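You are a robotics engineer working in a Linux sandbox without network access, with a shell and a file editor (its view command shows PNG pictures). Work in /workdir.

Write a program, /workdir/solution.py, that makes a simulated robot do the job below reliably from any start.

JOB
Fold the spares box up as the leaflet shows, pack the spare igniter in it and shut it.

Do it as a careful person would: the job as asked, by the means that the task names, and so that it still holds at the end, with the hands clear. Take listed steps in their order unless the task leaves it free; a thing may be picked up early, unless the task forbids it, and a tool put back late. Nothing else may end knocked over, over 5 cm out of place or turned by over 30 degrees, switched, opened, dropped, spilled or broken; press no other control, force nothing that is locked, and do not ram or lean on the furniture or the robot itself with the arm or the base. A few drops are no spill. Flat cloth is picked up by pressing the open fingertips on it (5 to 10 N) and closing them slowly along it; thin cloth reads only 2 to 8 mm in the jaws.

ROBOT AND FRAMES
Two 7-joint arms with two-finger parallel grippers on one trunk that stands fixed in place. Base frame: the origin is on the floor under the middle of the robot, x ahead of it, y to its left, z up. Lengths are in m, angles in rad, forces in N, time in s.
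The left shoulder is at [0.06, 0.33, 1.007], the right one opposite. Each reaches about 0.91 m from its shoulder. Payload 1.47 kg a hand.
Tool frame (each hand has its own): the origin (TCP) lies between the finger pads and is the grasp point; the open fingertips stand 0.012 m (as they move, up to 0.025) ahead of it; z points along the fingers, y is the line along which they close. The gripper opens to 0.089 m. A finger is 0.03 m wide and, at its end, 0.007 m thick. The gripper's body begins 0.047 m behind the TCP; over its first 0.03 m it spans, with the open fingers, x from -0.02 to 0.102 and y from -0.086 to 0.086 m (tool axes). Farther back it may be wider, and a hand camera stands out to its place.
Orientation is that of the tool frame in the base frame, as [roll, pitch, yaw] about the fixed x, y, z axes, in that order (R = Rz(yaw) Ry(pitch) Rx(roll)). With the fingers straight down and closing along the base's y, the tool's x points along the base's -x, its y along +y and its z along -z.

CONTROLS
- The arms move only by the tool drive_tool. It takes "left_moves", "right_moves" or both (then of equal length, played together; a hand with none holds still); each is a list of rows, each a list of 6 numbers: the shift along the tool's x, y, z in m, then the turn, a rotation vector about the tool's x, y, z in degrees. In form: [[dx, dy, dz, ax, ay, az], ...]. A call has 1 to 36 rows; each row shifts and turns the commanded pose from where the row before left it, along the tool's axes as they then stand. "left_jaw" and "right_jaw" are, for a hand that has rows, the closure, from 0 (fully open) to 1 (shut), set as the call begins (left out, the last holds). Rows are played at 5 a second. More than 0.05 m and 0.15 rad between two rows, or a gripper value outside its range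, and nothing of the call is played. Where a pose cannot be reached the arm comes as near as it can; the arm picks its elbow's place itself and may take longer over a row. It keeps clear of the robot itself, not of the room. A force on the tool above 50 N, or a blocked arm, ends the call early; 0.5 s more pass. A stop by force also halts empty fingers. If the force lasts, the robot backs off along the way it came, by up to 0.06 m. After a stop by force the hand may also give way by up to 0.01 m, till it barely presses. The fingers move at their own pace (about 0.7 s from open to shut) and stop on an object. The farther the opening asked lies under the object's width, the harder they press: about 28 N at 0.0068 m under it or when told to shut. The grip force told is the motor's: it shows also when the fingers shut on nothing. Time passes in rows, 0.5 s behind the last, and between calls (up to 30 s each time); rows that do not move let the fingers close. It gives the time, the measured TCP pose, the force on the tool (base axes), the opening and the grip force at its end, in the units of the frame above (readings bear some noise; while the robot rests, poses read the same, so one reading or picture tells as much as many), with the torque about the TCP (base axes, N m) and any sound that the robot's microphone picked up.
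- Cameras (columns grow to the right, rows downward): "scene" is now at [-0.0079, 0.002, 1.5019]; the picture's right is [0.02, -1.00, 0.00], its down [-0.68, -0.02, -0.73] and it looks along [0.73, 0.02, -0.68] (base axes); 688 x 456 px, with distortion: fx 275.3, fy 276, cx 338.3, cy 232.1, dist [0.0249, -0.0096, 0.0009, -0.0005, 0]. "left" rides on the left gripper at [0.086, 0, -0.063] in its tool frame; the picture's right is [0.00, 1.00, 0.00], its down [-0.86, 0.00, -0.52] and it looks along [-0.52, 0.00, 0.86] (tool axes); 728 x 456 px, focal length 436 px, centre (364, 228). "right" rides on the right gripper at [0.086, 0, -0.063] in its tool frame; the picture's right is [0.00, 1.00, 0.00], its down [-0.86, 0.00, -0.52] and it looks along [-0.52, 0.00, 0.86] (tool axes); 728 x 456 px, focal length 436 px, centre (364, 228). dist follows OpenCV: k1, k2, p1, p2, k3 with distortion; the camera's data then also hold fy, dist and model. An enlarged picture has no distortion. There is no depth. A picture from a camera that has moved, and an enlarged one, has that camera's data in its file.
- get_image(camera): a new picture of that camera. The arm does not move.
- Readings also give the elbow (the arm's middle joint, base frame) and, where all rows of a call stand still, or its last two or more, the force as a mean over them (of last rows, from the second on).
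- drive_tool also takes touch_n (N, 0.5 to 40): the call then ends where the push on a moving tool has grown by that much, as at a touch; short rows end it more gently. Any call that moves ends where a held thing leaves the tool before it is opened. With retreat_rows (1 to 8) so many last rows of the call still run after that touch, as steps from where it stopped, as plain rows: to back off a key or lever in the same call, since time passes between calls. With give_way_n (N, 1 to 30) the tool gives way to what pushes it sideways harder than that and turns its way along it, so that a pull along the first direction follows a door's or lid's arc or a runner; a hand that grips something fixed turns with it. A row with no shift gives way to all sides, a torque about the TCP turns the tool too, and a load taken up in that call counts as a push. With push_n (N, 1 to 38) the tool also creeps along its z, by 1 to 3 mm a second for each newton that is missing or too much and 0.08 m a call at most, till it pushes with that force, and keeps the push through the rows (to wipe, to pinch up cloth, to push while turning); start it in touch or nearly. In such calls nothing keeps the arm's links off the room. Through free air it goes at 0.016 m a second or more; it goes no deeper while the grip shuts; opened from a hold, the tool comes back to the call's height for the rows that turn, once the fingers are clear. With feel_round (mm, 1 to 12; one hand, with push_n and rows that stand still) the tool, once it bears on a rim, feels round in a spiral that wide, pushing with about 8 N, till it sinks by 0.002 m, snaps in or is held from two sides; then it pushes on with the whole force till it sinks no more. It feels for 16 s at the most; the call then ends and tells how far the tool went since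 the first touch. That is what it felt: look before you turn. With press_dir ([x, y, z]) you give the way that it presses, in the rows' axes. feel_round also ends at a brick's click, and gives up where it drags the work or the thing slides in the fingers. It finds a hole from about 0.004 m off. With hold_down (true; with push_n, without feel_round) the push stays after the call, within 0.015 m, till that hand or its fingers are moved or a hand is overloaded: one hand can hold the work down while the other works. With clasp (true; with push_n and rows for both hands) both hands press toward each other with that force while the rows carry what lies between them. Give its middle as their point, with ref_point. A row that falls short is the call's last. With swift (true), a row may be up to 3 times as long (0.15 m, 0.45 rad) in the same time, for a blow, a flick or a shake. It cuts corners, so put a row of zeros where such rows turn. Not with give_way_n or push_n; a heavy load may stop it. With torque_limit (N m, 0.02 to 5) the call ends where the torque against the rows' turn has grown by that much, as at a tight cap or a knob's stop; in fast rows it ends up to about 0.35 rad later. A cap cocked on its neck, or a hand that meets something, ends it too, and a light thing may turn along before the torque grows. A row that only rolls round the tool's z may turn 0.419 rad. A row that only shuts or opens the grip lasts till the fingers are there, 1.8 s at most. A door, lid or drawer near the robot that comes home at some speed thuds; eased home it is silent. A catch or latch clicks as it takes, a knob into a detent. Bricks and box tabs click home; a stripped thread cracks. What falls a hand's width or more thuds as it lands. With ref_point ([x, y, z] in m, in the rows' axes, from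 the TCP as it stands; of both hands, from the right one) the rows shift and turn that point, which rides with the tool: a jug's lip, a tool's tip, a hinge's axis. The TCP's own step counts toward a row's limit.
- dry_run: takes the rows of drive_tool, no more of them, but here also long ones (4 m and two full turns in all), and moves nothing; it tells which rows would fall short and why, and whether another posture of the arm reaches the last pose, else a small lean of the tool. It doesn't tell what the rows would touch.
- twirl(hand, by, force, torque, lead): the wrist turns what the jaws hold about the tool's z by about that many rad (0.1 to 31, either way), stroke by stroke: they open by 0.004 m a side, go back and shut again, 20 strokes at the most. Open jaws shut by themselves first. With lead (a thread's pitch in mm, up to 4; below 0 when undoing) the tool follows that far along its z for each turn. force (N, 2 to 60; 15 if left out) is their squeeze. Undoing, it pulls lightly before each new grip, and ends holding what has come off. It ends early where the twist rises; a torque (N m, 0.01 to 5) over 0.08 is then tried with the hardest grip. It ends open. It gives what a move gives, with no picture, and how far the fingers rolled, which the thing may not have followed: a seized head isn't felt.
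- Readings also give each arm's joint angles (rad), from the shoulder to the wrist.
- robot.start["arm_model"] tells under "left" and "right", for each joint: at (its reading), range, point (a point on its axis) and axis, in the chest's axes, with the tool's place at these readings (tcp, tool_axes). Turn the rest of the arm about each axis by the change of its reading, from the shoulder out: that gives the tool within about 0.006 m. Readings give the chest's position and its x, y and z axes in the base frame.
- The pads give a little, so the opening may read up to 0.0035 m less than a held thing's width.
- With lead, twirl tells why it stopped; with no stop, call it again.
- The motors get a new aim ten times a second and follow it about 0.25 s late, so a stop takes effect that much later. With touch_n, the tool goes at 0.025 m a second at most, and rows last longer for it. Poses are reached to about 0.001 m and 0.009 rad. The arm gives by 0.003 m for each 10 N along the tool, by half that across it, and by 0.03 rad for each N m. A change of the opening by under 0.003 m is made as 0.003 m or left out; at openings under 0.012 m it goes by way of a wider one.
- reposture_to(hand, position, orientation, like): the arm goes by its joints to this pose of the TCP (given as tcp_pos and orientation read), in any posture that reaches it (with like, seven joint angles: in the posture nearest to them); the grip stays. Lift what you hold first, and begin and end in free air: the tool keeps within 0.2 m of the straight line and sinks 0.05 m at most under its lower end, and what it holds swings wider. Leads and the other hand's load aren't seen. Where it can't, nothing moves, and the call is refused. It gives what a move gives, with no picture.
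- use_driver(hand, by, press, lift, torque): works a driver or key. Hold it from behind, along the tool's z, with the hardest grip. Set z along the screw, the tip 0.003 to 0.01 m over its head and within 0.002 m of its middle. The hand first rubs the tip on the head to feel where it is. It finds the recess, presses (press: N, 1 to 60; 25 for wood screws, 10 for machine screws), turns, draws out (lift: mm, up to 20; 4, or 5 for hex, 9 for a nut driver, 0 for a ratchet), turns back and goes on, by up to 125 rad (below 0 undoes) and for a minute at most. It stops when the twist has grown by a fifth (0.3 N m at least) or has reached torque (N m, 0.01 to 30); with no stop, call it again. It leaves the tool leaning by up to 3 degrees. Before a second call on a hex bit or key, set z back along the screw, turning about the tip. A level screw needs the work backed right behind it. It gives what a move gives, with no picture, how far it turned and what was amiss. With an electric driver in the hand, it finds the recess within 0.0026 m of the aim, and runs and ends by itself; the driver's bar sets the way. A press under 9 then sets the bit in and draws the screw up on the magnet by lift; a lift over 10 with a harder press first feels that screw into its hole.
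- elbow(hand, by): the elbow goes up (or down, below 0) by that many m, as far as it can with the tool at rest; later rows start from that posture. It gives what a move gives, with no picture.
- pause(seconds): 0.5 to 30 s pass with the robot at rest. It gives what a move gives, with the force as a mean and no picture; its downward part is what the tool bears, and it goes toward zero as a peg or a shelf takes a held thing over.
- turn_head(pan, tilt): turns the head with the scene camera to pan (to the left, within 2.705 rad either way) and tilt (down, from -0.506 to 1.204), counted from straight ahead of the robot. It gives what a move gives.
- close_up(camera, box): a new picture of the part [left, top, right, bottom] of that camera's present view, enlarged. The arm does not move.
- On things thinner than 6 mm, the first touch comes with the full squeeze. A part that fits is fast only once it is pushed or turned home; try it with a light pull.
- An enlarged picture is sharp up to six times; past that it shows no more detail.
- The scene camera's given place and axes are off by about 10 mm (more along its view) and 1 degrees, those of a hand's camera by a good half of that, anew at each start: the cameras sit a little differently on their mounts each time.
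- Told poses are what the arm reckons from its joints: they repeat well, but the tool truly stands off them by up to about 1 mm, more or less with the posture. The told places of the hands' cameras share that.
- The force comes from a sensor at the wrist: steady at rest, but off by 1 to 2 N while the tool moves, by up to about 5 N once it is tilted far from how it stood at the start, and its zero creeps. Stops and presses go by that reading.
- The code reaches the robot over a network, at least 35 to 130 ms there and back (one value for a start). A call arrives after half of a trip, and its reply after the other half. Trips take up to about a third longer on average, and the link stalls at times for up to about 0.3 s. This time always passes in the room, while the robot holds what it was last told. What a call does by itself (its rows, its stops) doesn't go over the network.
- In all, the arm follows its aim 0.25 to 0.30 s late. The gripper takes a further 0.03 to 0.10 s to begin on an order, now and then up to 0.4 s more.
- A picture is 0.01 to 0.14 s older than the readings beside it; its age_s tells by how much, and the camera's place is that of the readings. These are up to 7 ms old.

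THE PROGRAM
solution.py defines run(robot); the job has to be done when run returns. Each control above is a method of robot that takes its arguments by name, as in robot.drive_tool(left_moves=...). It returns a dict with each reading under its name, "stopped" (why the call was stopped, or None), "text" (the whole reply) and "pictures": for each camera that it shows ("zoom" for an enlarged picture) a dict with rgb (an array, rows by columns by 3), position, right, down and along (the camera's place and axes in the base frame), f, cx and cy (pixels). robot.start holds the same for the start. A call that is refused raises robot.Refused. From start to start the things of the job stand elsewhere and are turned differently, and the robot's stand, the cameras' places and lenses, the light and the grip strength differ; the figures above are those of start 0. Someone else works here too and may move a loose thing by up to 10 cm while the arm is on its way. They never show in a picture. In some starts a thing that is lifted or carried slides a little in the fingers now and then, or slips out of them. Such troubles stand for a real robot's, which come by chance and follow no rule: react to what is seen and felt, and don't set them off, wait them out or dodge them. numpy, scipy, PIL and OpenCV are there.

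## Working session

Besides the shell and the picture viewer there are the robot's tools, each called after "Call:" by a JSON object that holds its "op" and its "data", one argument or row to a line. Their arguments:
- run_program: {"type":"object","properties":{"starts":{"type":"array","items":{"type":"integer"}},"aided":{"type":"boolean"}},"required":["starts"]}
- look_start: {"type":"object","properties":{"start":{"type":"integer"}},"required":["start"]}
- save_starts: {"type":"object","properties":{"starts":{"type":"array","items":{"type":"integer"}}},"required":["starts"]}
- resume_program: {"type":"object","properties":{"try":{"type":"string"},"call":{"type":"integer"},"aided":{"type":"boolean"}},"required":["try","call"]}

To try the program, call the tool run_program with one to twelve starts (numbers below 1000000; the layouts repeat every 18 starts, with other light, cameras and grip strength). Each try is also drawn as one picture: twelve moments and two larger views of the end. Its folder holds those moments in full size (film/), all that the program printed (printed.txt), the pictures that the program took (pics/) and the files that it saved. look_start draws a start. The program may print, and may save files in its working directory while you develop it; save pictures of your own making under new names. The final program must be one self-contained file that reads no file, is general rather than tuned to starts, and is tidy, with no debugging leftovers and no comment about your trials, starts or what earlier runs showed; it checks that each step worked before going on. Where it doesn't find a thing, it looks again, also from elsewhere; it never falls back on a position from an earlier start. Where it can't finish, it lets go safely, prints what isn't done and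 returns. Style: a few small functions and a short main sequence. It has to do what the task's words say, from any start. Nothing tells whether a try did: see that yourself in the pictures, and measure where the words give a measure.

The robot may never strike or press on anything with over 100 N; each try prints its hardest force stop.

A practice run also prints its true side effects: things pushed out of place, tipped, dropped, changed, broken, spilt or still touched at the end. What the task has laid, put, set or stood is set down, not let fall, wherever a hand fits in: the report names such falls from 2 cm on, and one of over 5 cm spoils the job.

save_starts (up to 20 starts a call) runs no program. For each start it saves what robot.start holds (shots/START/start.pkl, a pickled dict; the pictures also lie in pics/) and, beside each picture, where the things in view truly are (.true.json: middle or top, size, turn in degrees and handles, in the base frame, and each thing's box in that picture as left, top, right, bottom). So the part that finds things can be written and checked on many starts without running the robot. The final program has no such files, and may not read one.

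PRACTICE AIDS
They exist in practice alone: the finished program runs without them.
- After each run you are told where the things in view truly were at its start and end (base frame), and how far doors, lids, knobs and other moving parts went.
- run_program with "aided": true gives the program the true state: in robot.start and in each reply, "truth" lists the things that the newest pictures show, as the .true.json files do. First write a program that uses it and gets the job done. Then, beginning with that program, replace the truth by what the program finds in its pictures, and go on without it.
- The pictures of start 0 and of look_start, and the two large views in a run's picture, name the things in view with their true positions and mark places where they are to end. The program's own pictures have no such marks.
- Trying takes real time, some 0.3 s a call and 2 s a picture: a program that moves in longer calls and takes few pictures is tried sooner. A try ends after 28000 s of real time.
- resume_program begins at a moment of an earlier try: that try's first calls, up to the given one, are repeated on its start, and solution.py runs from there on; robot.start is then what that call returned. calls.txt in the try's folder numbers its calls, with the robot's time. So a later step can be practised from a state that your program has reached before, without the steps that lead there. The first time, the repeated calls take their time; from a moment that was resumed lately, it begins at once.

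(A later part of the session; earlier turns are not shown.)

Call:
{"op": "run_program", "data": {
  "starts": [5009,5010,5011,5012,5013,5014,5015,5016,5017]
}}

```text
start 5009: the program ran to its end; ended at 863 s after 405 calls; force stops 0; side effects: none; picture: runs/081_start5009/film.png
truly, at the start (base frame, m): spares box middle [0.609, 0.18, 0.741], turned 39.0 degrees; spare igniter middle [0.657, -0.078, 0.756], turned 35.0 degrees; spares box inside top [0.608, 0.181, 0.743], turned 39.0 degrees; spares box left front ear middle [0.582, 0.038, 0.741], turned to -0.0 degrees (shut 90.0, open 0.0); spares box left lid wing middle [0.418, 0.255, 0.741], turned to 0.0 degrees (shut 90.0, open 0.0); spares box left side middle [0.523, 0.109, 0.741], turned to 0.0 degrees (shut 90.0, open 0.0); spares box lid flap middle [0.446, 0.378, 0.741], turned to 0.0 degrees (shut 90.0, open 0.0); spares box lid middle [0.497, 0.316, 0.741], turned to -0.0 degrees (shut 90.0, open 0.0); spares box left back ear middle [0.466, 0.179, 0.741], turned to 0.0 degrees (shut 90.0, open 0.0); spares box back wall middle [0.551, 0.25, 0.741], turned to -0.0 degrees (shut 90.0, open 0.0); spares box inner wall middle [0.701, 0.068, 0.741], turned to -0.0 degrees (shut 90.0, open 0.0); spares box wall top middle [0.684, 0.088, 0.741], turned to -0.0 degrees (shut 90.0, open 0.0); spares box front wall middle [0.667, 0.109, 0.741], turned to -0.0 degrees (shut 90.0, open 0.0); spares box right lid wing middle [0.572, 0.381, 0.741], turned to 0.0 degrees (shut 90.0, open 0.0); spares box right back ear middle [0.637, 0.319, 0.741], turned to 0.0 degrees (shut 90.0, open 0.0)
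truly, at the end (base frame, m): spares box middle [0.486, 0.033, 0.741], turned 2.0 degrees; spares box inside top [0.486, 0.034, 0.743], turned 2.0 degrees
truly, parts that move: spares box left front ear turns from 90 (shut) to 0 (open) degrees: -0 at the start, -24.7 to 142.9 on the way, 89.6 at the end; spares box left lid wing turns from 90 (shut) to 0 (open) degrees: 0 at the start, 0 to 155.8 on the way, 92.1 at the end; spares box left side turns from 90 (shut) to 0 (open) degrees: 0 at the start, 0 to 145 on the way, 89.3 at the end; spares box lid flap turns from 90 (shut) to 0 (open) degrees: 0 at the start, -0.6 to 102.4 on the way, 86.7 at the end; spares box lid turns from 90 (shut) to 0 (open) degrees: -0 at the start, -0.3 to 92.9 on the way, 92.9 at the end; spares box left back ear turns from 90 (shut) to 0 (open) degrees: 0 at the start, -24.7 to 144.9 on the way, 89.4 at the end; spares box back wall turns from 90 (shut) to 0 (open) degrees: -0 at the start, -0.1 to 90.5 on the way, 87.4 at the end; spares box inner wall turns from 90 (shut) to 0 (open) degrees: -0 at the start, -1.4 to 109.5 on the way, 90.7 at the end

start 5010: the program ran to its end; ended at 333 s after 228 calls; force stops 0; side effects: none; picture: runs/081_start5010/film.png
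truly, at the start (base frame, m): spares box middle [0.509, 0.024, 0.741], turned -22.0 degrees; spare igniter middle [0.65, -0.214, 0.756], turned -124.0 degrees; spares box inside top [0.509, 0.025, 0.743], turned -22.0 degrees; spares box right front ear middle [0.576, -0.104, 0.741], turned to -0.0 degrees (shut 90.0, open 0.0); spares box left back ear middle [0.44, 0.149, 0.741], turned to 0.0 degrees (shut 90.0, open 0.0); spares box left side middle [0.406, 0.066, 0.741], turned to -0.0 degrees (shut 90.0, open 0.0); spares box inner wall middle [0.454, -0.111, 0.741], turned to 0.0 degrees (shut 90.0, open 0.0); spares box wall top middle [0.464, -0.086, 0.741], turned to -0.0 degrees (shut 90.0, open 0.0); spares box left lid wing middle [0.484, 0.227, 0.741], turned to 0.0 degrees (shut 90.0, open 0.0); spares box left front ear middle [0.371, -0.02, 0.741], turned to -0.0 degrees (shut 90.0, open 0.0); spares box front wall middle [0.474, -0.06, 0.741], turned to -0.0 degrees (shut 90.0, open 0.0); spares box back wall middle [0.543, 0.108, 0.741], turned to -0.0 degrees (shut 90.0, open 0.0); spares box right side middle [0.611, -0.018, 0.741], turned to 0.0 degrees (shut 90.0, open 0.0); spares box lid middle [0.575, 0.187, 0.741], turned to -0.0 degrees (shut 90.0, open 0.0); spares box lid flap middle [0.606, 0.262, 0.741], turned to 0.0 degrees (shut 90.0, open 0.0); spares box right back ear middle [0.645, 0.066, 0.741], turned to 0.0 degrees (shut 90.0, open 0.0)
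truly, at the end (base frame, m): spares box middle [0.509, 0.024, 0.741], turned -22.0 degrees; spare igniter middle [0.65, -0.214, 0.756], turned -124.0 degrees; spares box inside top [0.509, 0.025, 0.743], turned -22.0 degrees; spares box left lid wing middle [0.484, 0.227, 0.741], turned to 0.0 degrees (shut 90.0, open 0.0); spares box lid flap middle [0.606, 0.262, 0.741], turned to 0.0 degrees (shut 90.0, open 0.0); spares box left back ear middle [0.44, 0.149, 0.741], turned to 0.0 degrees (shut 90.0, open 0.0)
truly, parts that move: spares box right front ear turns from 90 (shut) to 0 (open) degrees: -0 at the start, -0 to -0 on the way, -0 at the end; spares box left back ear turns from 90 (shut) to 0 (open) degrees: 0 at the start, 0 to 0 on the way, 0 at the end; spares box left side turns from 90 (shut) to 0 (open) degrees: -0 at the start, -0 to -0 on the way, -0 at the end; spares box inner wall turns from 90 (shut) to 0 (open) degrees: 0 at the start, 0 to 0 on the way, 0 at the end; spares box wall top turns from 90 (shut) to 0 (open) degrees: -0 at the start, -0 to -0 on the way, -0 at the end; spares box left lid wing turns from 90 (shut) to 0 (open) degrees: 0 at the start, 0 to 0 on the way, 0 at the end; spares box left front ear turns from 90 (shut) to 0 (open) degrees: -0 at the start, -0 to -0 on the way, -0 at the end; spares box front wall turns from 90 (shut) to 0 (open) degrees: -0 at the start, -0 to -0 on the way, -0 at the end
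Stopped because the blank did not lie still. Not done: lay the blank ready; fold the near side up; fold the far side up; fold the near back ear in; fold the far back ear in; fold the near front ear in; fold the far front ear in; roll the front wall over the ears; seat the tabs in their slots; fold the back wall up; fold the wings and the flap in; pack the igniter; shut the lid.

start 5011: the program ran to its end; ended at 821 s after 391 calls; force stops 0; side effects: none; picture: runs/081_start5011/film.png
truly, at the start (base frame, m): spares box middle [0.625, 0.215, 0.741], turned -1.0 degrees; spare igniter middle [0.646, -0.096, 0.756], turned -153.0 degrees; spares box inside top [0.625, 0.217, 0.743], turned -1.0 degrees; scrap tray middle [0.67, -0.75, 0.757], turned -90.0 degrees; spares box left side middle [0.515, 0.217, 0.741], turned to 0.0 degrees (shut 90.0, open 0.0); spares box left back ear middle [0.516, 0.307, 0.741], turned to 0.0 degrees (shut 90.0, open 0.0); spares box left front ear middle [0.513, 0.124, 0.741], turned to -0.0 degrees (shut 90.0, open 0.0); spares box left lid wing middle [0.529, 0.396, 0.741], turned to 0.0 degrees (shut 90.0, open 0.0); spares box back wall middle [0.627, 0.306, 0.741], turned to -0.0 degrees (shut 90.0, open 0.0); spares box front wall middle [0.624, 0.124, 0.741], turned to -0.0 degrees (shut 90.0, open 0.0); spares box lid middle [0.628, 0.391, 0.741], turned to -0.0 degrees (shut 90.0, open 0.0); spares box wall top middle [0.623, 0.097, 0.741], turned to -0.0 degrees (shut 90.0, open 0.0)
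truly, at the end (base frame, m): spares box middle [0.471, 0.026, 0.741], turned -2.0 degrees
truly, parts that move: spares box left side turns from 90 (shut) to 0 (open) degrees: 0 at the start, 0 to 144.4 on the way, 89.2 at the end; spares box left back ear turns from 90 (shut) to 0 (open) degrees: 0 at the start, -23.1 to 144.6 on the way, 89.4 at the end; spares box left front ear turns from 90 (shut) to 0 (open) degrees: -0 at the start, -23.2 to 143 on the way, 89.6 at the end; spares box left lid wing turns from 90 (shut) to 0 (open) degrees: 0 at the start, 0 to 154.1 on the way, 91.1 at the end; spares box back wall turns from 90 (shut) to 0 (open) degrees: -0 at the start, -0.1 to 90.5 on the way, 87.3 at the end; spares box front wall turns from 90 (shut) to 0 (open) degrees: -0 at the start, -0 to 90.9 on the way, 89.4 at the end; spares box lid turns from 90 (shut) to 0 (open) degrees: -0 at the start, -0.4 to 92.7 on the way, 92.7 at the end; spares box wall top turns from 90 (shut) to 0 (open) degrees: -0 at the start, -0.1 to 98.4 on the way, 88.3 at the end

start 5012: the program ran to its end; ended at 782 s after 375 calls; force stops 0; side effects: none; picture: runs/081_start5012/film.png
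truly, at the start (base frame, m): spares box middle [0.561, 0.11, 0.741], turned 14.0 degrees; spare igniter middle [0.523, -0.232, 0.756], turned -156.0 degrees; spares box inside top [0.56, 0.111, 0.743], turned 14.0 degrees; spares box inner wall middle [0.595, -0.031, 0.741], turned to 0.0 degrees (shut 90.0, open 0.0); spares box left back ear middle [0.432, 0.171, 0.741], turned to 0.0 degrees (shut 90.0, open 0.0); spares box left lid wing middle [0.421, 0.26, 0.741], turned to 0.0 degrees (shut 90.0, open 0.0); spares box wall top middle [0.589, -0.005, 0.741], turned to -0.0 degrees (shut 90.0, open 0.0); spares box left side middle [0.453, 0.083, 0.741], turned to 0.0 degrees (shut 90.0, open 0.0); spares box back wall middle [0.539, 0.198, 0.741], turned to -0.0 degrees (shut 90.0, open 0.0); spares box lid middle [0.519, 0.281, 0.741], turned to -0.0 degrees (shut 90.0, open 0.0); spares box front wall middle [0.582, 0.022, 0.741], turned to -0.0 degrees (shut 90.0, open 0.0); spares box left front ear middle [0.475, -0.006, 0.741], turned to -0.0 degrees (shut 90.0, open 0.0); spares box lid flap middle [0.499, 0.36, 0.741], turned to 0.0 degrees (shut 90.0, open 0.0); spares box right front ear middle [0.69, 0.046, 0.741], turned to -0.0 degrees (shut 90.0, open 0.0); spares box right lid wing middle [0.615, 0.308, 0.741], turned to 0.0 degrees (shut 90.0, open 0.0); spares box right back ear middle [0.646, 0.224, 0.741], turned to 0.0 degrees (shut 90.0, open 0.0)
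truly, at the end (base frame, m): spares box middle [0.484, 0.029, 0.741], turned -1.0 degrees; spares box inside top [0.484, 0.031, 0.743], turned -1.0 degrees
truly, parts that move: spares box inner wall turns from 90 (shut) to 0 (open) degrees: 0 at the start, -0.9 to 109.3 on the way, 89.2 at the end; spares box left back ear turns from 90 (shut) to 0 (open) degrees: 0 at the start, -26.9 to 143.6 on the way, 89.4 at the end; spares box left lid wing turns from 90 (shut) to 0 (open) degrees: 0 at the start, 0 to 156.6 on the way, 92.8 at the end; spares box wall top turns from 90 (shut) to 0 (open) degrees: -0 at the start, -0.1 to 98.3 on the way, 90 at the end; spares box left side turns from 90 (shut) to 0 (open) degrees: 0 at the start, 0 to 145.7 on the way, 89.3 at the end; spares box back wall turns from 90 (shut) to 0 (open) degrees: -0 at the start, -0.1 to 90.5 on the way, 87.4 at the end; spares box lid turns from 90 (shut) to 0 (open) degrees: -0 at the start, -0.2 to 92.8 on the way, 92.8 at the end; spares box front wall turns from 90 (shut) to 0 (open) degrees: -0 at the start, -0 to 90.7 on the way, 89.4 at the end

start 5013: the program ran to its end; ended at 797 s after 375 calls; force stops 0; side effects: none; picture: runs/081_start5013/film.png
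truly, at the start (base frame, m): spares box middle [0.553, -0.073, 0.741], turned 172.0 degrees; spare igniter middle [0.783, -0.293, 0.756], turned -72.0 degrees; spares box inside top [0.553, -0.075, 0.743], turned 172.0 degrees; spares box lid flap middle [0.519, -0.328, 0.741], turned to 0.0 degrees (shut 90.0, open 0.0); spares box lid middle [0.53, -0.248, 0.741], turned to -0.0 degrees (shut 90.0, open 0.0); spares box right lid wing middle [0.43, -0.238, 0.741], turned to 0.0 degrees (shut 90.0, open 0.0); spares box left lid wing middle [0.628, -0.264, 0.741], turned to 0.0 degrees (shut 90.0, open 0.0); spares box right front ear middle [0.455, 0.033, 0.741], turned to -0.0 degrees (shut 90.0, open 0.0); spares box back wall middle [0.541, -0.163, 0.741], turned to -0.0 degrees (shut 90.0, open 0.0); spares box inner wall middle [0.572, 0.07, 0.741], turned to 0.0 degrees (shut 90.0, open 0.0); spares box wall top middle [0.568, 0.044, 0.741], turned to -0.0 degrees (shut 90.0, open 0.0); spares box right back ear middle [0.432, -0.148, 0.741], turned to 0.0 degrees (shut 90.0, open 0.0); spares box front wall middle [0.565, 0.017, 0.741], turned to -0.0 degrees (shut 90.0, open 0.0); spares box left back ear middle [0.651, -0.177, 0.741], turned to 0.0 degrees (shut 90.0, open 0.0); spares box right side middle [0.443, -0.059, 0.741], turned to -0.0 degrees (shut 90.0, open 0.0); spares box left side middle [0.663, -0.088, 0.741], turned to -0.0 degrees (shut 90.0, open 0.0)
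truly, at the end (base frame, m): spares box middle [0.528, 0.041, 0.741], turned 180.0 degrees; spare igniter middle [0.532, 0.043, 0.759], turned 0.0 degrees
truly, parts that move: spares box lid flap turns from 90 (shut) to 0 (open) degrees: 0 at the start, 0 to 99.7 on the way, 86.9 at the end; spares box lid turns from 90 (shut) to 0 (open) degrees: -0 at the start, -0.4 to 92.7 on the way, 92.7 at the end; spares box right lid wing turns from 90 (shut) to 0 (open) degrees: 0 at the start, 0 to 151.9 on the way, 89.6 at the end; spares box left lid wing turns from 90 (shut) to 0 (open) degrees: 0 at the start, 0 to 153.2 on the way, 90.6 at the end; spares box right front ear turns from 90 (shut) to 0 (open) degrees: -0 at the start, -24.5 to 145.3 on the way, 89.6 at the end; spares box back wall turns from 90 (shut) to 0 (open) degrees: -0 at the start, -0.1 to 90.5 on the way, 87.3 at the end; spares box inner wall turns from 90 (shut) to 0 (open) degrees: 0 at the start, -1.3 to 109.4 on the way, 91.1 at the end; spares box wall top turns from 90 (shut) to 0 (open) degrees: -0 at the start, -0.1 to 98.3 on the way, 88.1 at the end

start 5014: the program ran to its end; ended at 835 s after 387 calls; force stops 0; side effects: none; picture: runs/081_start5014/film.png
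truly, at the start (base frame, m): spares box middle [0.597, 0.236, 0.741], turned -177.0 degrees; spare igniter middle [0.487, -0.064, 0.756], turned 72.0 degrees; spares box inside top [0.597, 0.234, 0.743], turned -177.0 degrees; spares box right lid wing middle [0.505, 0.052, 0.741], turned to 0.0 degrees (shut 90.0, open 0.0); spares box lid flap middle [0.609, -0.021, 0.741], turned to 0.0 degrees (shut 90.0, open 0.0); spares box lid middle [0.605, 0.059, 0.741], turned to -0.0 degrees (shut 90.0, open 0.0); spares box right back ear middle [0.491, 0.14, 0.741], turned to 0.0 degrees (shut 90.0, open 0.0); spares box back wall middle [0.601, 0.145, 0.741], turned to -0.0 degrees (shut 90.0, open 0.0); spares box right side middle [0.486, 0.23, 0.741], turned to 0.0 degrees (shut 90.0, open 0.0); spares box right front ear middle [0.482, 0.323, 0.741], turned to -0.0 degrees (shut 90.0, open 0.0); spares box left lid wing middle [0.705, 0.061, 0.741], turned to 0.0 degrees (shut 90.0, open 0.0); spares box front wall middle [0.593, 0.326, 0.741], turned to -0.0 degrees (shut 90.0, open 0.0); spares box left back ear middle [0.711, 0.151, 0.741], turned to 0.0 degrees (shut 90.0, open 0.0); spares box wall top middle [0.591, 0.354, 0.741], turned to -0.0 degrees (shut 90.0, open 0.0); spares box inner wall middle [0.59, 0.381, 0.741], turned to 0.0 degrees (shut 90.0, open 0.0)
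truly, at the end (base frame, m): spares box middle [0.429, -0.018, 0.741], turned -179.0 degrees; spare igniter middle [0.418, -0.02, 0.759], turned -178.0 degrees; scrap tray middle [0.62, -0.7, 0.757], turned -90.0 degrees
truly, parts that move: spares box right lid wing turns from 90 (shut) to 0 (open) degrees: 0 at the start, 0 to 156.4 on the way, 92.6 at the end; spares box lid flap turns from 90 (shut) to 0 (open) degrees: 0 at the start, -0.3 to 102.8 on the way, 86.8 at the end; spares box lid turns from 90 (shut) to 0 (open) degrees: -0 at the start, -0.2 to 92.8 on the way, 92.8 at the end; spares box right back ear turns from 90 (shut) to 0 (open) degrees: 0 at the start, -27.9 to 144.5 on the way, 89.4 at the end; spares box back wall turns from 90 (shut) to 0 (open) degrees: -0 at the start, -0.1 to 90.5 on the way, 87.4 at the end; spares box right side turns from 90 (shut) to 0 (open) degrees: 0 at the start, 0 to 146.4 on the way, 89.6 at the end; spares box right front ear turns from 90 (shut) to 0 (open) degrees: -0 at the start, -27.9 to 144.2 on the way, 89.6 at the end; spares box left lid wing turns from 90 (shut) to 0 (open) degrees: 0 at the start, 0 to 153.9 on the way, 91.2 at the end

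start 5015: the program ran to its end; ended at 847 s after 402 calls; force stops 0; side effects: none; picture: runs/081_start5015/film.png
truly, at the start (base frame, m): spares box middle [0.449, 0.187, 0.741], turned 171.0 degrees; spare igniter middle [0.648, -0.221, 0.756], turned -129.0 degrees; spares box inside top [0.449, 0.185, 0.743], turned 171.0 degrees; spares box front wall middle [0.464, 0.277, 0.741], turned to -0.0 degrees (shut 90.0, open 0.0); spares box wall top middle [0.468, 0.304, 0.741], turned to -0.0 degrees (shut 90.0, open 0.0); spares box inner wall middle [0.473, 0.33, 0.741], turned to -0.0 degrees (shut 90.0, open 0.0); spares box right front ear middle [0.355, 0.296, 0.741], turned to -0.0 degrees (shut 90.0, open 0.0); scrap tray middle [0.62, -0.8, 0.757], turned -90.0 degrees; spares box right side middle [0.34, 0.205, 0.741], turned to -0.0 degrees (shut 90.0, open 0.0); spares box left front ear middle [0.573, 0.26, 0.741], turned to -0.0 degrees (shut 90.0, open 0.0); spares box left side middle [0.558, 0.169, 0.741], turned to -0.0 degrees (shut 90.0, open 0.0); spares box back wall middle [0.434, 0.097, 0.741], turned to -0.0 degrees (shut 90.0, open 0.0); spares box right back ear middle [0.326, 0.116, 0.741], turned to 0.0 degrees (shut 90.0, open 0.0); spares box left back ear middle [0.544, 0.08, 0.741], turned to 0.0 degrees (shut 90.0, open 0.0); spares box lid middle [0.421, 0.013, 0.741], turned to -0.0 degrees (shut 90.0, open 0.0); leaflet middle [0.752, 0.132, 0.873], turned -108.0 degrees
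truly, at the end (base frame, m): spares box middle [0.43, -0.1, 0.741], turned 180.0 degrees; spare igniter middle [0.432, -0.1, 0.759], turned 180.0 degrees; spares box back wall middle [0.429, -0.168, 0.766], turned to 87.4 degrees (shut 90.0, open 0.0); spares box lid middle [0.43, -0.107, 0.789], turned to 92.7 degrees (shut 90.0, open 0.0); spares box right lid wing middle [0.348, -0.104, 0.772], turned to 92.0 degrees (shut 90.0, open 0.0); spares box right side middle [0.343, -0.1, 0.766], turned to 89.3 degrees (shut 90.0, open 0.0)
truly, parts that move: spares box front wall turns from 90 (shut) to 0 (open) degrees: -0 at the start, -0.1 to 90.6 on the way, 89.4 at the end; spares box wall top turns from 90 (shut) to 0 (open) degrees: -0 at the start, -0.1 to 98.3 on the way, 89.6 at the end; spares box inner wall turns from 90 (shut) to 0 (open) degrees: -0 at the start, -1 to 109 on the way, 89.5 at the end; spares box right front ear turns from 90 (shut) to 0 (open) degrees: -0 at the start, -21.7 to 145.3 on the way, 89.6 at the end; spares box right side turns from 90 (shut) to 0 (open) degrees: -0 at the start, -0 to 143.9 on the way, 89.3 at the end; spares box left front ear turns from 90 (shut) to 0 (open) degrees: -0 at the start, -27.9 to 145 on the way, 89.6 at the end; spares box left side turns from 90 (shut) to 0 (open) degrees: -0 at the start, -0 to 146.5 on the way, 89.4 at the end; spares box back wall turns from 90 (shut) to 0 (open) degrees: -0 at the start, -0.1 to 90.5 on the way, 87.4 at the end

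start 5016: the program ran to its end; ended at 855 s after 402 calls; force stops 0; side effects: none; picture: runs/081_start5016/film.png
truly, at the start (base frame, m): spares box middle [0.568, 0.255, 0.741], turned -15.0 degrees; spare igniter middle [0.706, -0.016, 0.756], turned -33.0 degrees; spares box inside top [0.568, 0.256, 0.743], turned -15.0 degrees; scrap tray middle [0.62, -0.7, 0.757], turned -90.0 degrees; spares box left side middle [0.461, 0.283, 0.741], turned to 0.0 degrees (shut 90.0, open 0.0); spares box left front ear middle [0.437, 0.193, 0.741], turned to -0.0 degrees (shut 90.0, open 0.0); spares box left back ear middle [0.484, 0.37, 0.741], turned to 0.0 degrees (shut 90.0, open 0.0); spares box front wall middle [0.544, 0.167, 0.741], turned to -0.0 degrees (shut 90.0, open 0.0); spares box wall top middle [0.537, 0.14, 0.741], turned to -0.0 degrees (shut 90.0, open 0.0); spares box inner wall middle [0.531, 0.114, 0.741], turned to 0.0 degrees (shut 90.0, open 0.0); spares box back wall middle [0.591, 0.342, 0.741], turned to -0.0 degrees (shut 90.0, open 0.0); spares box left lid wing middle [0.517, 0.453, 0.741], turned to 0.0 degrees (shut 90.0, open 0.0); spares box lid middle [0.613, 0.425, 0.741], turned to -0.0 degrees (shut 90.0, open 0.0); spares box right side middle [0.675, 0.226, 0.741], turned to 0.0 degrees (shut 90.0, open 0.0); spares box right front ear middle [0.651, 0.137, 0.741], turned to -0.0 degrees (shut 90.0, open 0.0)
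truly, at the end (base frame, m): spares box middle [0.419, 0.027, 0.741], turned -2.0 degrees; scrap tray middle [0.62, -0.7, 0.757], turned -90.0 degrees; spares box left back ear middle [0.361, 0.092, 0.766], turned to 89.4 degrees (shut 90.0, open 0.0)
truly, parts that move: spares box left side turns from 90 (shut) to 0 (open) degrees: 0 at the start, 0 to 144.4 on the way, 89.4 at the end; spares box left front ear turns from 90 (shut) to 0 (open) degrees: -0 at the start, -23.1 to 144.7 on the way, 89.6 at the end; spares box left back ear turns from 90 (shut) to 0 (open) degrees: 0 at the start, -23.1 to 144.3 on the way, 89.4 at the end; spares box front wall turns from 90 (shut) to 0 (open) degrees: -0 at the start, -0 to 90.6 on the way, 89.4 at the end; spares box wall top turns from 90 (shut) to 0 (open) degrees: -0 at the start, -0.1 to 98.2 on the way, 90.2 at the end; spares box inner wall turns from 90 (shut) to 0 (open) degrees: 0 at the start, -1.5 to 109 on the way, 88.9 at the end; spares box back wall turns from 90 (shut) to 0 (open) degrees: -0 at the start, -0.1 to 90.5 on the way, 87.4 at the end; spares box left lid wing turns from 90 (shut) to 0 (open) degrees: 0 at the start, 0 to 152.1 on the way, 90 at the end

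start 5017: the program ran to its end; ended at 862 s after 402 calls; force stops 0; side effects: none; picture: runs/081_start5017/film.png
truly, at the start (base frame, m): spares box middle [0.587, 0.013, 0.741], turned 34.0 degrees; spare igniter middle [0.67, -0.255, 0.756], turned 36.0 degrees; spares box inside top [0.586, 0.014, 0.743], turned 34.0 degrees; spares box lid middle [0.488, 0.159, 0.741], turned to -0.0 degrees (shut 90.0, open 0.0); spares box left lid wing middle [0.404, 0.106, 0.741], turned to 0.0 degrees (shut 90.0, open 0.0); spares box lid flap middle [0.443, 0.226, 0.741], turned to 0.0 degrees (shut 90.0, open 0.0); spares box back wall middle [0.536, 0.088, 0.741], turned to -0.0 degrees (shut 90.0, open 0.0); spares box left back ear middle [0.445, 0.026, 0.741], turned to 0.0 degrees (shut 90.0, open 0.0); spares box right lid wing middle [0.57, 0.217, 0.741], turned to 0.0 degrees (shut 90.0, open 0.0); spares box right back ear middle [0.628, 0.149, 0.741], turned to 0.0 degrees (shut 90.0, open 0.0); spares box left side middle [0.495, -0.049, 0.741], turned to 0.0 degrees (shut 90.0, open 0.0); spares box right side middle [0.678, 0.074, 0.741], turned to -0.0 degrees (shut 90.0, open 0.0); spares box front wall middle [0.637, -0.063, 0.741], turned to -0.0 degrees (shut 90.0, open 0.0); spares box left front ear middle [0.546, -0.126, 0.741], turned to -0.0 degrees (shut 90.0, open 0.0); spares box wall top middle [0.652, -0.086, 0.741], turned to -0.0 degrees (shut 90.0, open 0.0); spares box right front ear middle [0.73, -0.003, 0.741], turned to -0.0 degrees (shut 90.0, open 0.0)
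truly, at the end (base frame, m): spares box middle [0.522, -0.041, 0.741], turned 0.0 degrees; spares box inside top [0.522, -0.039, 0.743], turned 0.0 degrees
truly, parts that move: spares box lid turns from 90 (shut) to 0 (open) degrees: -0 at the start, -0.3 to 93.3 on the way, 93.3 at the end; spares box left lid wing turns from 90 (shut) to 0 (open) degrees: 0 at the start, 0 to 157.1 on the way, 92.9 at the end; spares box lid flap turns from 90 (shut) to 0 (open) degrees: 0 at the start, -0.1 to 103 on the way, 86.3 at the end; spares box back wall turns from 90 (shut) to 0 (open) degrees: -0 at the start, -0.1 to 90.5 on the way, 87.4 at the end; spares box left back ear turns from 90 (shut) to 0 (open) degrees: 0 at the start, -25.7 to 146 on the way, 89.4 at the end; spares box right lid wing turns from 90 (shut) to 0 (open) degrees: 0 at the start, 0 to 153.4 on the way, 91 at the end; spares box right back ear turns from 90 (shut) to 0 (open) degrees: 0 at the start, -27.9 to 145.3 on the way, 89.4 at the end; spares box left side turns from 90 (shut) to 0 (open) degrees: 0 at the start, 0 to 145.3 on the way, 89.3 at the end
```

```bash
cd /workdir && cat runs/081_start5010/printed.txt; ls runs/081_start5010/pics | wc -l; head -60 runs/081_start5010/calls.txt | cut -c1-170; grep -n "did not lie still" -B60 -A10 solution.py
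```

```text
Stopped because the blank did not lie still. Not done: lay the blank ready; fold the near side up; fold the far side up; fold the near back ear in; fold the far back ear in; fold the near front ear in; fold the far front ear in; roll the front wall over the ears; seat the tabs in their slots; fold the back wall up; fold the wings and the flap in; pack the igniter; shut the lid.
180
1 2.4 s drive_tool
2 6.0 s reposture_to
3 8.0 s drive_tool
4 11.6 s reposture_to
5 12.7 s turn_head
6 12.8 s get_image
7 12.9 s close_up
8 14.4 s drive_tool
9 15.2 s drive_tool
10 15.2 s close_up
11 18.1 s drive_tool
12 18.2 s get_image
13 20.4 s drive_tool
14 24.3 s drive_tool
15 24.4 s get_image
16 25.8 s drive_tool
17 25.9 s get_image
18 31.8 s drive_tool
19 31.9 s get_image
20 32.7 s drive_tool
21 36.6 s drive_tool
22 36.6 s close_up
23 36.9 s close_up
24 38.3 s drive_tool
25 39.1 s drive_tool
26 39.2 s close_up
27 42.3 s drive_tool
28 42.4 s get_image
29 44.7 s drive_tool
30 48.5 s drive_tool
31 48.6 s get_image
32 50.0 s drive_tool
33 50.1 s get_image
34 56.0 s drive_tool
35 56.0 s get_image
36 56.9 s drive_tool
37 60.9 s drive_tool
38 61.0 s close_up
39 61.2 s close_up
40 62.6 s drive_tool
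41 63.5 s drive_tool
42 63.5 s close_up
43 66.4 s drive_tool
44 66.5 s get_image
45 68.9 s drive_tool
46 72.8 s drive_tool
47 72.9 s get_image
48 74.4 s drive_tool
49 74.4 s get_image
50 80.3 s drive_tool
51 80.4 s get_image
52 81.2 s drive_tool
53 85.0 s drive_tool
54 85.1 s close_up
55 85.3 s close_up
56 86.7 s drive_tool
57 87.5 s drive_tool
58 87.6 s close_up
59 91.1 s drive_tool
60 91.3 s get_image
675-
676-    def look(self, *creases):
677-        """Find where the box stands now, and measure the angles of the named creases."""
678-        for view in self.views(apply(self.box, [0, 0.05, 0.03]), 0.26):
679-            box, angles, share = locate_box(view, self.box, self.angles, creases)
680-            if share > 0.7:
681-                self.box = box
682-                self.angles.update({name: angles[name] for name in creases})
683-                return
684-        raise Trouble("the box is not to be seen")
685-
686-    def find_igniter(self, near=None):
687-        for view in self.views(near):
688-            igniter = igniter_in(view)
689-            if igniter is not None:
690-                return igniter
691-        raise Trouble("the igniter is not to be seen")
692-
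693-
694-# ---------------------------------------------------------------- getting ready
695-
696-def clear_the_view(job):
697-    """Take both arms aside into a posture that suits the work, and face the bench."""
698-    for hand in job.hands:
699-        hand.go(pose(hand.home()[:3, 3], hand.aim()[:3, :3]), OPEN)
700-        hand.untwist()
701-    job.call("turn_head", pan=0.0, tilt=0.92)
702-    job.scene = job.robot.get_image(camera="scene")["pictures"]["scene"]
703-
704-
705-def find_blank(job):
706-    """Find the flat blank, and from the way it lies give the hands their roles."""
707-    for view in job.views():
708-        box, _, share = fit_box(view, search_box(view, job.box, {}, range(0, 360, 4)), {}, rise=0.05)
709-        if share > 0.5:
710-            job.box = box @ np.diag([np.sign(box[0, 0]), 1, 1, 1])
711-            job.fore, job.aft = (job.right, job.left) if job.box[1, 1] > 0 else (job.left, job.right)
712-            return
713-    raise Trouble("the blank is not to be seen")
714-
715-
716-def calibrate(job):
717-    """Correct the scene camera by looking at the blank with a hand's camera from two sides."""
718-    for _ in range(3):
719-        x, y, z = apply(job.box, [0, 0.05, 0])
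720-        hand = job.left if y > 0 else job.right
721-        views = []
722-        for facing, ahead in ((1, 0.04), (1, 0.18), (-1, -0.12)):
723-            tip = [min(x, 0.5), y + ahead, z + 0.27]
724-            hand.go([job.to_box(tool(tip, camera=camera, opening=OPEN))
725-                     for camera in ([(1, 0)] if facing < 0 else []) + [(0, facing)]], OPEN)
726-            views.append(hand.view())
727-        job.go_home()
728-        scene = job.view(np.array([x, y, z]), 0.26)
729-        box, _, share = fit_box(scene, job.box, {}, rise=0.03)
730-        if share > 0.5 and np.linalg.norm(box[:2, 3] - job.box[:2, 3]) < 0.015:
731-            job.box, correction = align_cameras(views, scene, box)
732-            job.correction = correction @ job.correction
733-            return
734-        find_blank(job)
735:    raise Trouble("the blank did not lie still")
736-
737-
738-def pressing(job, hand, along, height):
739-    """A shut hand over a place on the blank's middle line."""
740-    tip = apply(job.box, [0, along, height])
741-    return job.to_box(tool(tip, hand.lean_to_reach(tip), (0, hand.side)))
742-
743-
744-def feel_level(job):
745-    """Touch the blank to learn the bench's true height."""
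```

View /workdir/runs/081_start5010/film.png

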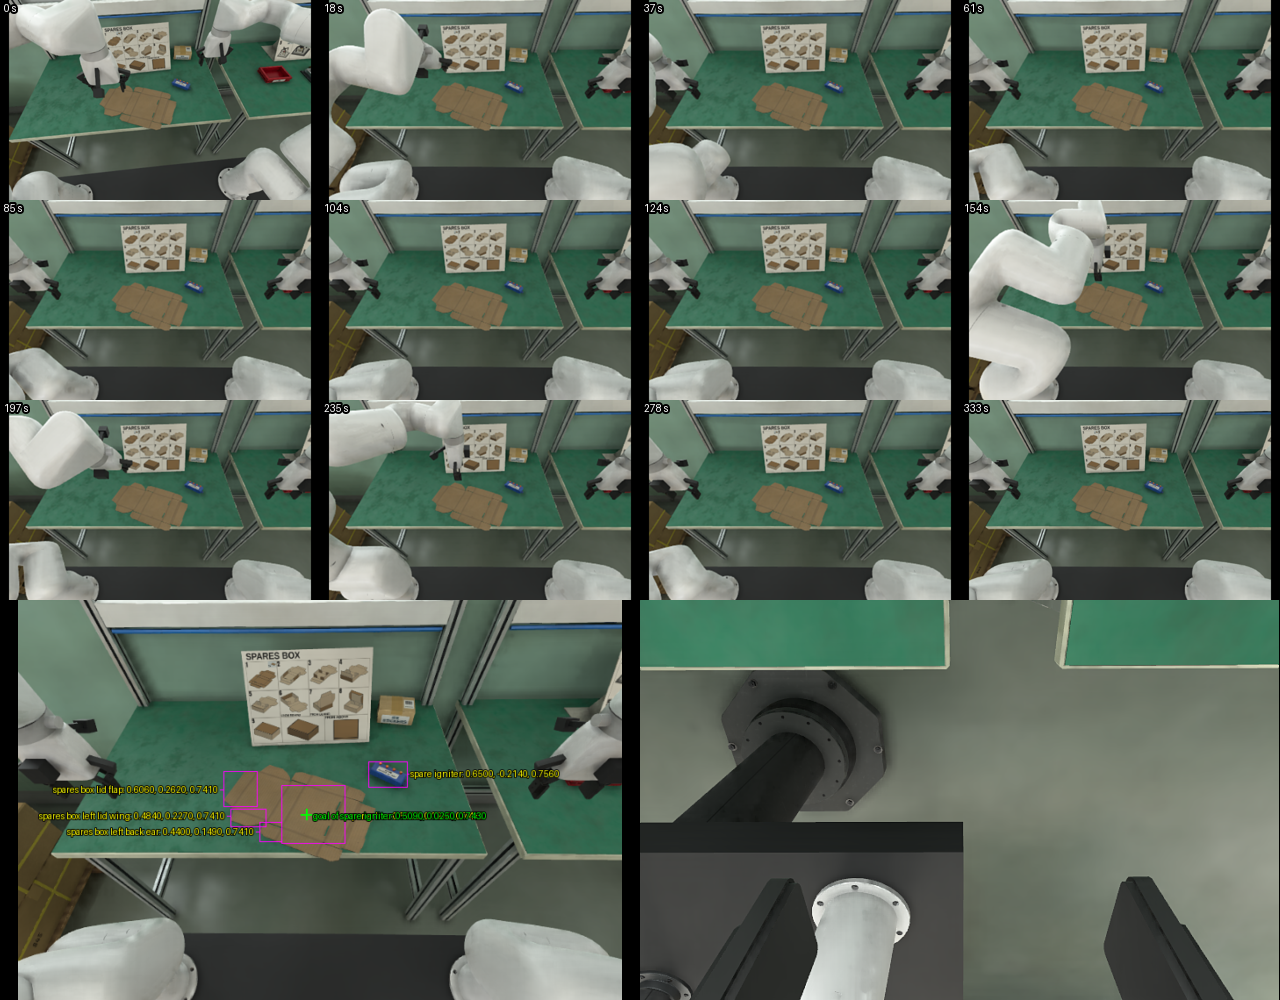

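```bash
cd /workdir && ls src dev; wc -l src/*; ls runs/081_start5010/pics | head -40; cat src/a_*.py src/b_*.py
```

```text
dev:
clear.py
drags.py
e1.py
e2.py
e3.py
e4.py
ends.py
fits.sh
h.py
harness.py
kin.py
lg.sh
lib0.py
m0.py
mk.sh
model.py
mont.py
off.py
pr.sh
rolls.py
s1.py
s2.py
s3.py
s4.py
s5.py
s6.py
st.py
st.sh
sum.sh
t1.py
t10.py
t11.py
t12.py
t13.py
t14.py
t15.py
t16.py
t17.py
t18.py
t19.py
t2.py
t20.py
t3.py
t4.py
t5.py
t6.py
t7.py
t8.py
t9.py
top.py
x.py

src:
a_base.py
b_vision.py
c_plan.py
d_robot.py
e_setup.py
f_fold.py
g_main.py
  160 src/a_base.py
  229 src/b_vision.py
   45 src/c_plan.py
  257 src/d_robot.py
  225 src/e_setup.py
  351 src/f_fold.py
   79 src/g_main.py
 1346 total
000_left.json
000_left.png
000_right.json
000_right.png
000_scene.json
000_scene.png
008_scene.json
008_scene.png
009_zoom.json
009_zoom.png
012_zoom.json
012_zoom.png
015_left.json
015_left.png
019_left.json
019_left.png
021_left.json
021_left.png
024_left.json
024_left.png
027_zoom.json
027_zoom.png
028_zoom.json
028_zoom.png
032_zoom.json
032_zoom.png
035_left.json
035_left.png
039_left.json
039_left.png
041_left.json
041_left.png
044_left.json
044_left.png
047_zoom.json
047_zoom.png
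049_zoom.json
049_zoom.png
052_zoom.json
052_zoom.png
"""Fold the spares box as the leaflet shows, pack the spare igniter in it and shut it.

Hand poses are given in the box frame: its origin lies under the middle of the box's floor,
Y points to the lid, X away from the robot and Z up. The "fore" hand works from the front
wall's end of the blank and the "aft" hand from the lid's end. If the lid lies to the robot's
right the frame is mirrored and the hands swap roles. Lengths are in m, angles in degrees.
"""
import re

import cv2
import numpy as np
from scipy import ndimage, optimize, stats
from scipy.spatial.transform import Rotation

CARD = 0.003                    # thickness of the card
WALL = 0.051                    # height of the folded walls
HALF_WIDTH = 0.0865             # from the floor's middle to a side's crease
HALF_DEPTH = 0.0665             # and to the front or back wall's crease
IGNITER_HEIGHT = 0.026          # of its body
OPEN = 0.0888                   # widest opening of the jaws
SHUT_TIP = 0.025                # from the grasp point to the shut fingertips
REACH = 0.70                    # from a shoulder to an upright hand, seen from above
HOVER = 0.14                    # hands travel this high over the bench
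SET_TIME = 12                   # seconds for which a crease is held so that it sets
SPLAY = -12                     # an ear's angle once its side has been folded well past upright
BENCH_GUESS = 0.75              # first guess of a bench's height, replaced by measurement
POSTURE = [0.0, 0.0, 0.0, 1.8, 0.0, 1.2, 0.0]
UP = np.array([0.0, 0.0, 1.0])


class Trouble(Exception):
    """A step did not go as it should."""


# ---------------------------------------------------------------- geometry

def sin(degrees):
    return np.sin(np.radians(degrees))


def cos(degrees):
    return np.cos(np.radians(degrees))


def unit(vector):
    return np.asarray(vector, float) / np.linalg.norm(vector)


def pose(position=(0, 0, 0), rotation=np.eye(3)):
    matrix = np.eye(4)
    matrix[:3, :3], matrix[:3, 3] = rotation, position
    return matrix


def shifted(matrix, offset):
    return pose(offset) @ matrix


def turn_about(point, turn):
    """The motion that turns about a point by a rotation vector."""
    rotation = Rotation.from_rotvec(turn, degrees=True).as_matrix()
    return pose(point - rotation @ point, rotation)


def apply(matrix, points):
    return np.asarray(points, float) @ matrix[:3, :3].T + matrix[:3, 3]


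def twist(start, end):
    """Shift and rotation vector that lead from one pose to another, in the first one's axes."""
    step = np.linalg.inv(start) @ end
    return step[:3, 3], Rotation.from_matrix(step[:3, :3]).as_rotvec(degrees=True)


def between(start, end, share):
    shift, turn = twist(start, end)
    return start @ pose(share * shift) @ turn_about(np.zeros(3), share * turn)


def tip_length(opening):
    return np.interp(opening, [0.03, 0.05, 0.07, OPEN], [SHUT_TIP, 0.023, 0.019, 0.012])


def tool(tip, lean=(0, 0), camera=(1, 0), opening=0.0):
    """A hand with its fingertips at tip, its wrist leaning toward +X and +Y by lean."""
    z = -unit([*np.tan(np.radians(lean)), 1])
    y = unit(np.cross(z, [*camera, 0]))
    return pose(tip - tip_length(opening) * z, np.c_[np.cross(y, z), y, z])


def pad(tip, side, lean, camera, opening=OPEN):
    """An open hand with the inner edge of one fingertip, the one toward side, at tip."""
    hand = tool(tip, lean, camera, opening)
    across = hand[:3, 1]
    return shifted(hand, -opening / 2 * across * np.sign(across @ side))


# ---------------------------------------------------------------- the blank

def cut_panels():
    """name: (parent, point on the hinge, outward direction, outline), in mm on the flat blank."""
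    def strip(half, start, end):
        return [(half, start), (half, end), (-half, end), (-half, start)]

    def both(half):
        return half + [(-x, y) for x, y in reversed(half)]

    inner = [(83.7, -121), (81.1, -167.5), (65, -167.5), (65, -170.5), (30, -170.5), (30, -167.5)]
    wing = [(82, 231.5), (123, 215.6), (123, 165), (116, 150), (106.2, 135), (96.5, 125), (82, 117)]
    panels = {
        "floor": (None, (0, 0), (0, 1), strip(86.5, -66.5, 66.5)),
        "front": ("floor", (0, -66.5), (0, -1), strip(87.8, -66.5, -115)),
        "top": ("front", (0, -115), (0, -1), strip(85.5, -115, -121)),
        "inner": ("top", (0, -121), (0, -1), both(inner)),
        "back": ("floor", (0, 66.5), (0, 1), strip(87.1, 66.5, 115)),
        "lid": ("back", (0, 115), (0, 1), strip(83.5, 115, 238)),
        "flap": ("lid", (0, 238), (0, 1), both([(77.7, 238), (66.3, 279)])),
    }
    for s, name in ((-1, "near"), (1, "far")):
        side = [(86.5, -63), (134.5, -63), (134.5, 63), (86.5, 63)]
        panels[f"{name} side"] = ("floor", (86.5 * s, 0), (s, 0), [(s * x, y) for x, y in side])
        panels[f"{name} wing"] = ("lid", (82 * s, 0), (s, 0), [(s * x, y) for x, y in wing])
        for e, end, far in ((-1, "front", 123), (1, "back", 117)):
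            ear = [(89.7, 63), (132.7, 63), (132.7, far - 20), (122.6, far), (89.7, far)]
            panels[f"{name} {end} ear"] = (f"{name} side", (0, 63 * e), (0, e),
                                           [(s * x, e * y) for x, y in ear])
    return panels


def along_outline(corners, spacing=7):
    """Points (m) round a panel's lower and upper face."""
    ends = np.array(corners + corners[:1], float)
    ring = np.vstack([np.linspace(a, b, int(np.linalg.norm(b - a) / spacing) + 1, endpoint=False)
                      for a, b in zip(ends, ends[1:])]) / 1000
    return [np.c_[ring, np.full(len(ring), z)] for z in (0, CARD)]


PANELS = cut_panels()
FACES = {name: along_outline(panel[3]) for name, panel in PANELS.items()}


def folded(angles):
    """How each panel has moved from its place on the flat blank, given the creases' angles."""
    frames = {None: np.eye(4)}
    for name, (parent, point, out, _) in PANELS.items():
        frames[name] = frames[parent]
        if angles.get(name):
            hinge = np.r_[np.array(point) / 1000, CARD / 2]
            turn = angles[name] * np.array([out[1], -out[0], 0])
            frames[name] = frames[parent] @ turn_about(hinge, turn)
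    return frames


def box_faces(box, angles):
    frames = folded(angles)
    return [apply(box @ frames[name], face) for name in PANELS for face in FACES[name]]


def nudged(box, x, y, yaw, z=0.0):
    return shifted(turn_about(box[:3, 3], yaw * UP) @ box, [x, y, z])


# ---------------------------------------------------------------- seeing

MAP_CORNER = np.array([0.1, -0.8])
MAP_CELLS = (1000, 1600)


def to_cells(places):
    return (np.asarray(places)[..., :2] - MAP_CORNER) * 1000


def to_places(cells):
    return np.asarray(cells) / 1000 + MAP_CORNER


def morph(mask, operation, size):
    return cv2.morphologyEx(mask.astype("u1"), operation, np.ones((size, size), "u1")) > 0


def depth_in(mask):
    return cv2.distanceTransform(mask.astype("u1"), cv2.DIST_L2, cv2.DIST_MASK_PRECISE)


def sample(image, cells):
    return ndimage.map_coordinates(image, np.transpose(cells), float, order=1, mode="nearest")


def camera_of(picture):
    return pose(picture["position"], np.c_[picture["right"], picture["down"], picture["along"]])


def card_in(red, green, blue):
    """What is brown, leaving out paler things that only a warm light makes so."""
    brown = (red > 0.97 * green) & (red > 1.2 * blue + 3)
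    warmth = red / (blue + 1)
    return brown & (warmth > 0.81 * np.percentile(np.append(warmth[brown], 1), 75))


class View:
    """A picture laid flat on the bench as a map of 1 mm cells, sorted by colour."""

    def __init__(self, picture, level, correction=np.eye(4)):
        self.camera = camera = correction @ camera_of(picture)
        self.eye, self.level = camera[:3, 3], level
        lens = np.array([[picture["f"], 0, picture["cx"]], [0, picture["f"], picture["cy"]], [0, 0, 1]])
        grid = np.c_[[0, 0.001, 0], [0.001, 0, 0], np.r_[MAP_CORNER, level] - self.eye]
        flat = cv2.warpPerspective(picture["rgb"], lens @ camera[:3, :3].T @ grid, MAP_CELLS[::-1],
                                   flags=cv2.INTER_LINEAR | cv2.WARP_INVERSE_MAP)
        red, green, blue = cv2.split(cv2.GaussianBlur(flat.astype("f4"), (0, 0), 1))
        self.card = morph(card_in(red, green, blue), cv2.MORPH_CLOSE, 7)
        self.mat = morph((green > 1.38 * red + 2) & (green > 1.05 * blue), cv2.MORPH_OPEN, 5) & ~self.card
        self.blue = (blue > 1.12 * green + 3) & (blue > 1.3 * red)
        other = morph(~self.card & ~self.mat, cv2.MORPH_OPEN, 5)
        self.plain = ~morph(other, cv2.MORPH_DILATE, 7)
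        self.outside = cv2.GaussianBlur(depth_in(~self.card) - depth_in(~self.mat), (0, 0), 1.2)

    def cells(self, points):
        """Where points in space show on the map."""
        rays = points - self.eye
        return to_cells(self.eye + rays * (self.level - self.eye[2]) / rays[..., 2:])

    def point(self, cell, height):
        """The point at that height over the bench that shows in a cell."""
        ray = np.r_[to_places(cell), self.level] - self.eye
        return self.eye + ray * (1 + height / ray[2])

    def shape(self, faces):
        mask = np.zeros(MAP_CELLS, "u1")
        for face in faces:
            cv2.fillPoly(mask, [np.round(self.cells(face)[:, ::-1] * 16).astype("i4")], 1, shift=4)
        return morph(mask, cv2.MORPH_CLOSE, 7)

    def rim(self, faces):
        """Which of the faces' points lie on their outline and are not hidden."""
        edge = ~morph(self.shape(faces), cv2.MORPH_ERODE, 3) & self.plain
        cells = np.clip(np.round(self.cells(np.vstack(faces))), 0, np.array(MAP_CELLS) - 1).astype(int)
        return edge[cells[:, 0], cells[:, 1]]

    def agreement(self, faces):
        """Card less mat under the faces, in square mm."""
        shape = self.shape(faces)
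        return np.count_nonzero(shape & self.card) - np.count_nonzero(shape & self.mat)

    def misses(self, faces):
        """How far (mm) the faces' outline lies from the card's, point by point."""
        return sample(self.outside, self.cells(np.vstack(faces)[self.rim(faces)]))


def fit_outline(views, faces_of, spread):
    """The changes, each about as large as its spread, that lay a model on the card in all views."""
    change = np.zeros(len(spread))
    for tolerance in (8, 4, 2, 1.5):
        rims = [view.rim(faces) for view, faces in zip(views, faces_of(change * spread))]

        def errors(change):
            miss = np.hstack([sample(view.outside, view.cells(np.vstack(faces)[rim]))
                              for view, faces, rim in zip(views, faces_of(change * spread), rims)])
            return np.r_[np.sign(miss) * tolerance * np.sqrt(np.log1p((miss / tolerance) ** 2)), 3 * change]

        change = optimize.least_squares(errors, change, ftol=1e-4, max_nfev=20).x
    return change * spread


def search_box(view, box, angles, turns):
    """The box's rough place anywhere on the map, trying it turned by each of turns."""
    def coarse(mask):
        return cv2.resize(mask.astype("f4"), None, fx=0.25, fy=0.25, interpolation=cv2.INTER_AREA)

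    evidence = coarse(view.card) - coarse(view.mat)
    found = []
    for turn in turns:
        trial = nudged(box, 0, 0, turn)
        shape = coarse(view.shape(box_faces(trial, angles)))
        left, top, width, height = cv2.boundingRect((shape > 0).astype("u1"))
        score = cv2.filter2D(evidence, -1, shape[top:top + height, left:left + width],
                             anchor=(0, 0), borderType=cv2.BORDER_CONSTANT)
        row, column = np.unravel_index(score.argmax(), score.shape)
        found.append((score.max(), shifted(trial, [0.004 * (row - top), 0.004 * (column - left), 0])))
    return max(found, key=lambda entry: entry[0])[1]


def fit_box(view, box, angles, rise=0.0):
    """The box's place and the angles of its bent creases, refined, and the share of outline that fits."""
    names = [name for name in angles if angles[name]]

    def state(change):
        bent = {name: angles[name] + by for name, by in zip(names, change[4:])}
        return nudged(box, *change[:4]), {**angles, **bent}

    spread = np.r_[0.02, 0.02, 5, rise, [6] * len(names)]
    box, angles = state(fit_outline([view], lambda change: [box_faces(*state(change))], spread))
    miss = view.misses(box_faces(box, angles))
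    return box, angles, np.count_nonzero(np.abs(miss) < 3) / max(len(miss), 80)


def slip(camera, change):
    """The small motion (shift, then turn) given in a camera's own axes."""
    return camera @ turn_about(np.zeros(3), change[3:]) @ pose(change[:3]) @ np.linalg.inv(camera)


def align_cameras(hand_views, scene_view, box):
    """The flat blank's true place, and the motion that corrects the scene camera, which sees it at box.

    The hand's camera has seen the blank from opposite sides, which cancels the error of its mount.
    """
    start = search_box(hand_views[0], box, {}, [0])

    def from_hand(change):
        place = nudged(start, *change[:4])
        return [box_faces(slip(view.camera, change[4:]) @ place, {}) for view in hand_views]

    def from_scene(change):
        return [box_faces(slip(scene_view.camera, change) @ box, {})]

    change = fit_outline(hand_views, from_hand, np.r_[0.03, 0.03, 5, 0.03, [0.004] * 3, [0.5] * 3])
    true_box = nudged(start, *change[:4])
    change = fit_outline([scene_view], from_scene, np.r_[[0.02] * 3, [1.5] * 3])
    return true_box, true_box @ np.linalg.inv(slip(scene_view.camera, change) @ box)


def igniter_cells(view):
    """The hull of the blue patch that is most like the igniter in size."""
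    blue = morph(view.blue, cv2.MORPH_CLOSE, 15).astype("u1")
    hulls = map(cv2.convexHull, cv2.findContours(blue, cv2.RETR_EXTERNAL, cv2.CHAIN_APPROX_SIMPLE)[0])
    hulls = [hull for hull in hulls
             if 95 < max(cv2.minAreaRect(hull)[1]) < 190 and cv2.contourArea(hull) > 3000]
    return min(hulls, key=lambda hull: abs(cv2.contourArea(hull) - 7000), default=None)


def igniter_in(view):
    """The igniter's place on the bench, its x axis along its length, or None."""
    hull = igniter_cells(view)
    if hull is None:
        return None
    corners = cv2.boxPoints(cv2.minAreaRect(hull))[:, ::-1]
    dx, dy = max(corners[1] - corners[0], corners[2] - corners[1], key=np.linalg.norm)
    moments = cv2.moments(hull)
    middle = view.point(np.array([moments["m01"], moments["m10"]]) / moments["m00"], IGNITER_HEIGHT / 2)
    return pose([*middle[:2], view.level], Rotation.from_euler("z", np.arctan2(dy, dx)).as_matrix())


class Bench:
    """The bench's front edge and the free room on it."""

    def __init__(self, view, box):
        free = (view.mat | view.card).astype("u1")
        hull = igniter_cells(view)
        if hull is not None:
            free |= morph(cv2.fillConvexPoly(np.zeros_like(free), hull, 1), cv2.MORPH_DILATE, 25)
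        parts = ndimage.label(morph(morph(free, cv2.MORPH_CLOSE, 21), cv2.MORPH_OPEN, 25))[0]
        top = parts == parts[tuple(to_cells(box[:3, 3]).astype(int))]
        columns = np.flatnonzero(top.any(axis=0))[::10]
        x, y = to_places(np.c_[top[:, columns].argmax(axis=0), columns]).T
        self.slope, self.front = stats.siegelslopes(x, y)
        self.distance = (depth_in(top) - depth_in(~top)) / 1000
        self.view = view

    def room(self, places):
        return sample(self.distance, to_cells(places))

    def stand(self, y, mirrored):
        """The box square to the front edge at y, with its near side hanging over that edge."""
        square = turn_about(np.zeros(3), -np.degrees(np.arctan(self.slope)) * UP)
        place = pose([self.front + self.slope * y, y, self.view.level]) @ square @ pose([0.105, 0, 0])
        return place @ np.diag([1, -1 if mirrored else 1, 1, 1])


def measure_creases(view, box, angles, creases):
    """The angles at which the named creases cover the card best, staying near those expected."""
    found = dict(angles)
    for name in 2 * creases:
        found[name] = max(np.r_[0:140:10, angles[name]], key=lambda angle: (
            view.agreement(box_faces(box, {**found, name: angle})) - 8 * abs(angle - angles[name])))
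    return found


def locate_box(view, box, angles, creases):
    """Like fit_box, but it measures the named creases afresh and finds a box that was moved."""
    fits = []
    for searching in (False, True):
        start = search_box(view, box, angles, range(-40, 41, 4)) if searching else box
        fit = fit_box(view, start, angles)
        if creases:
            fit = fit_box(view, fit[0], measure_creases(view, fit[0], angles, creases))
        fits.append(fit)
        if fit[2] > 0.8:
            break
    return max(fits, key=lambda fit: fit[2])
```

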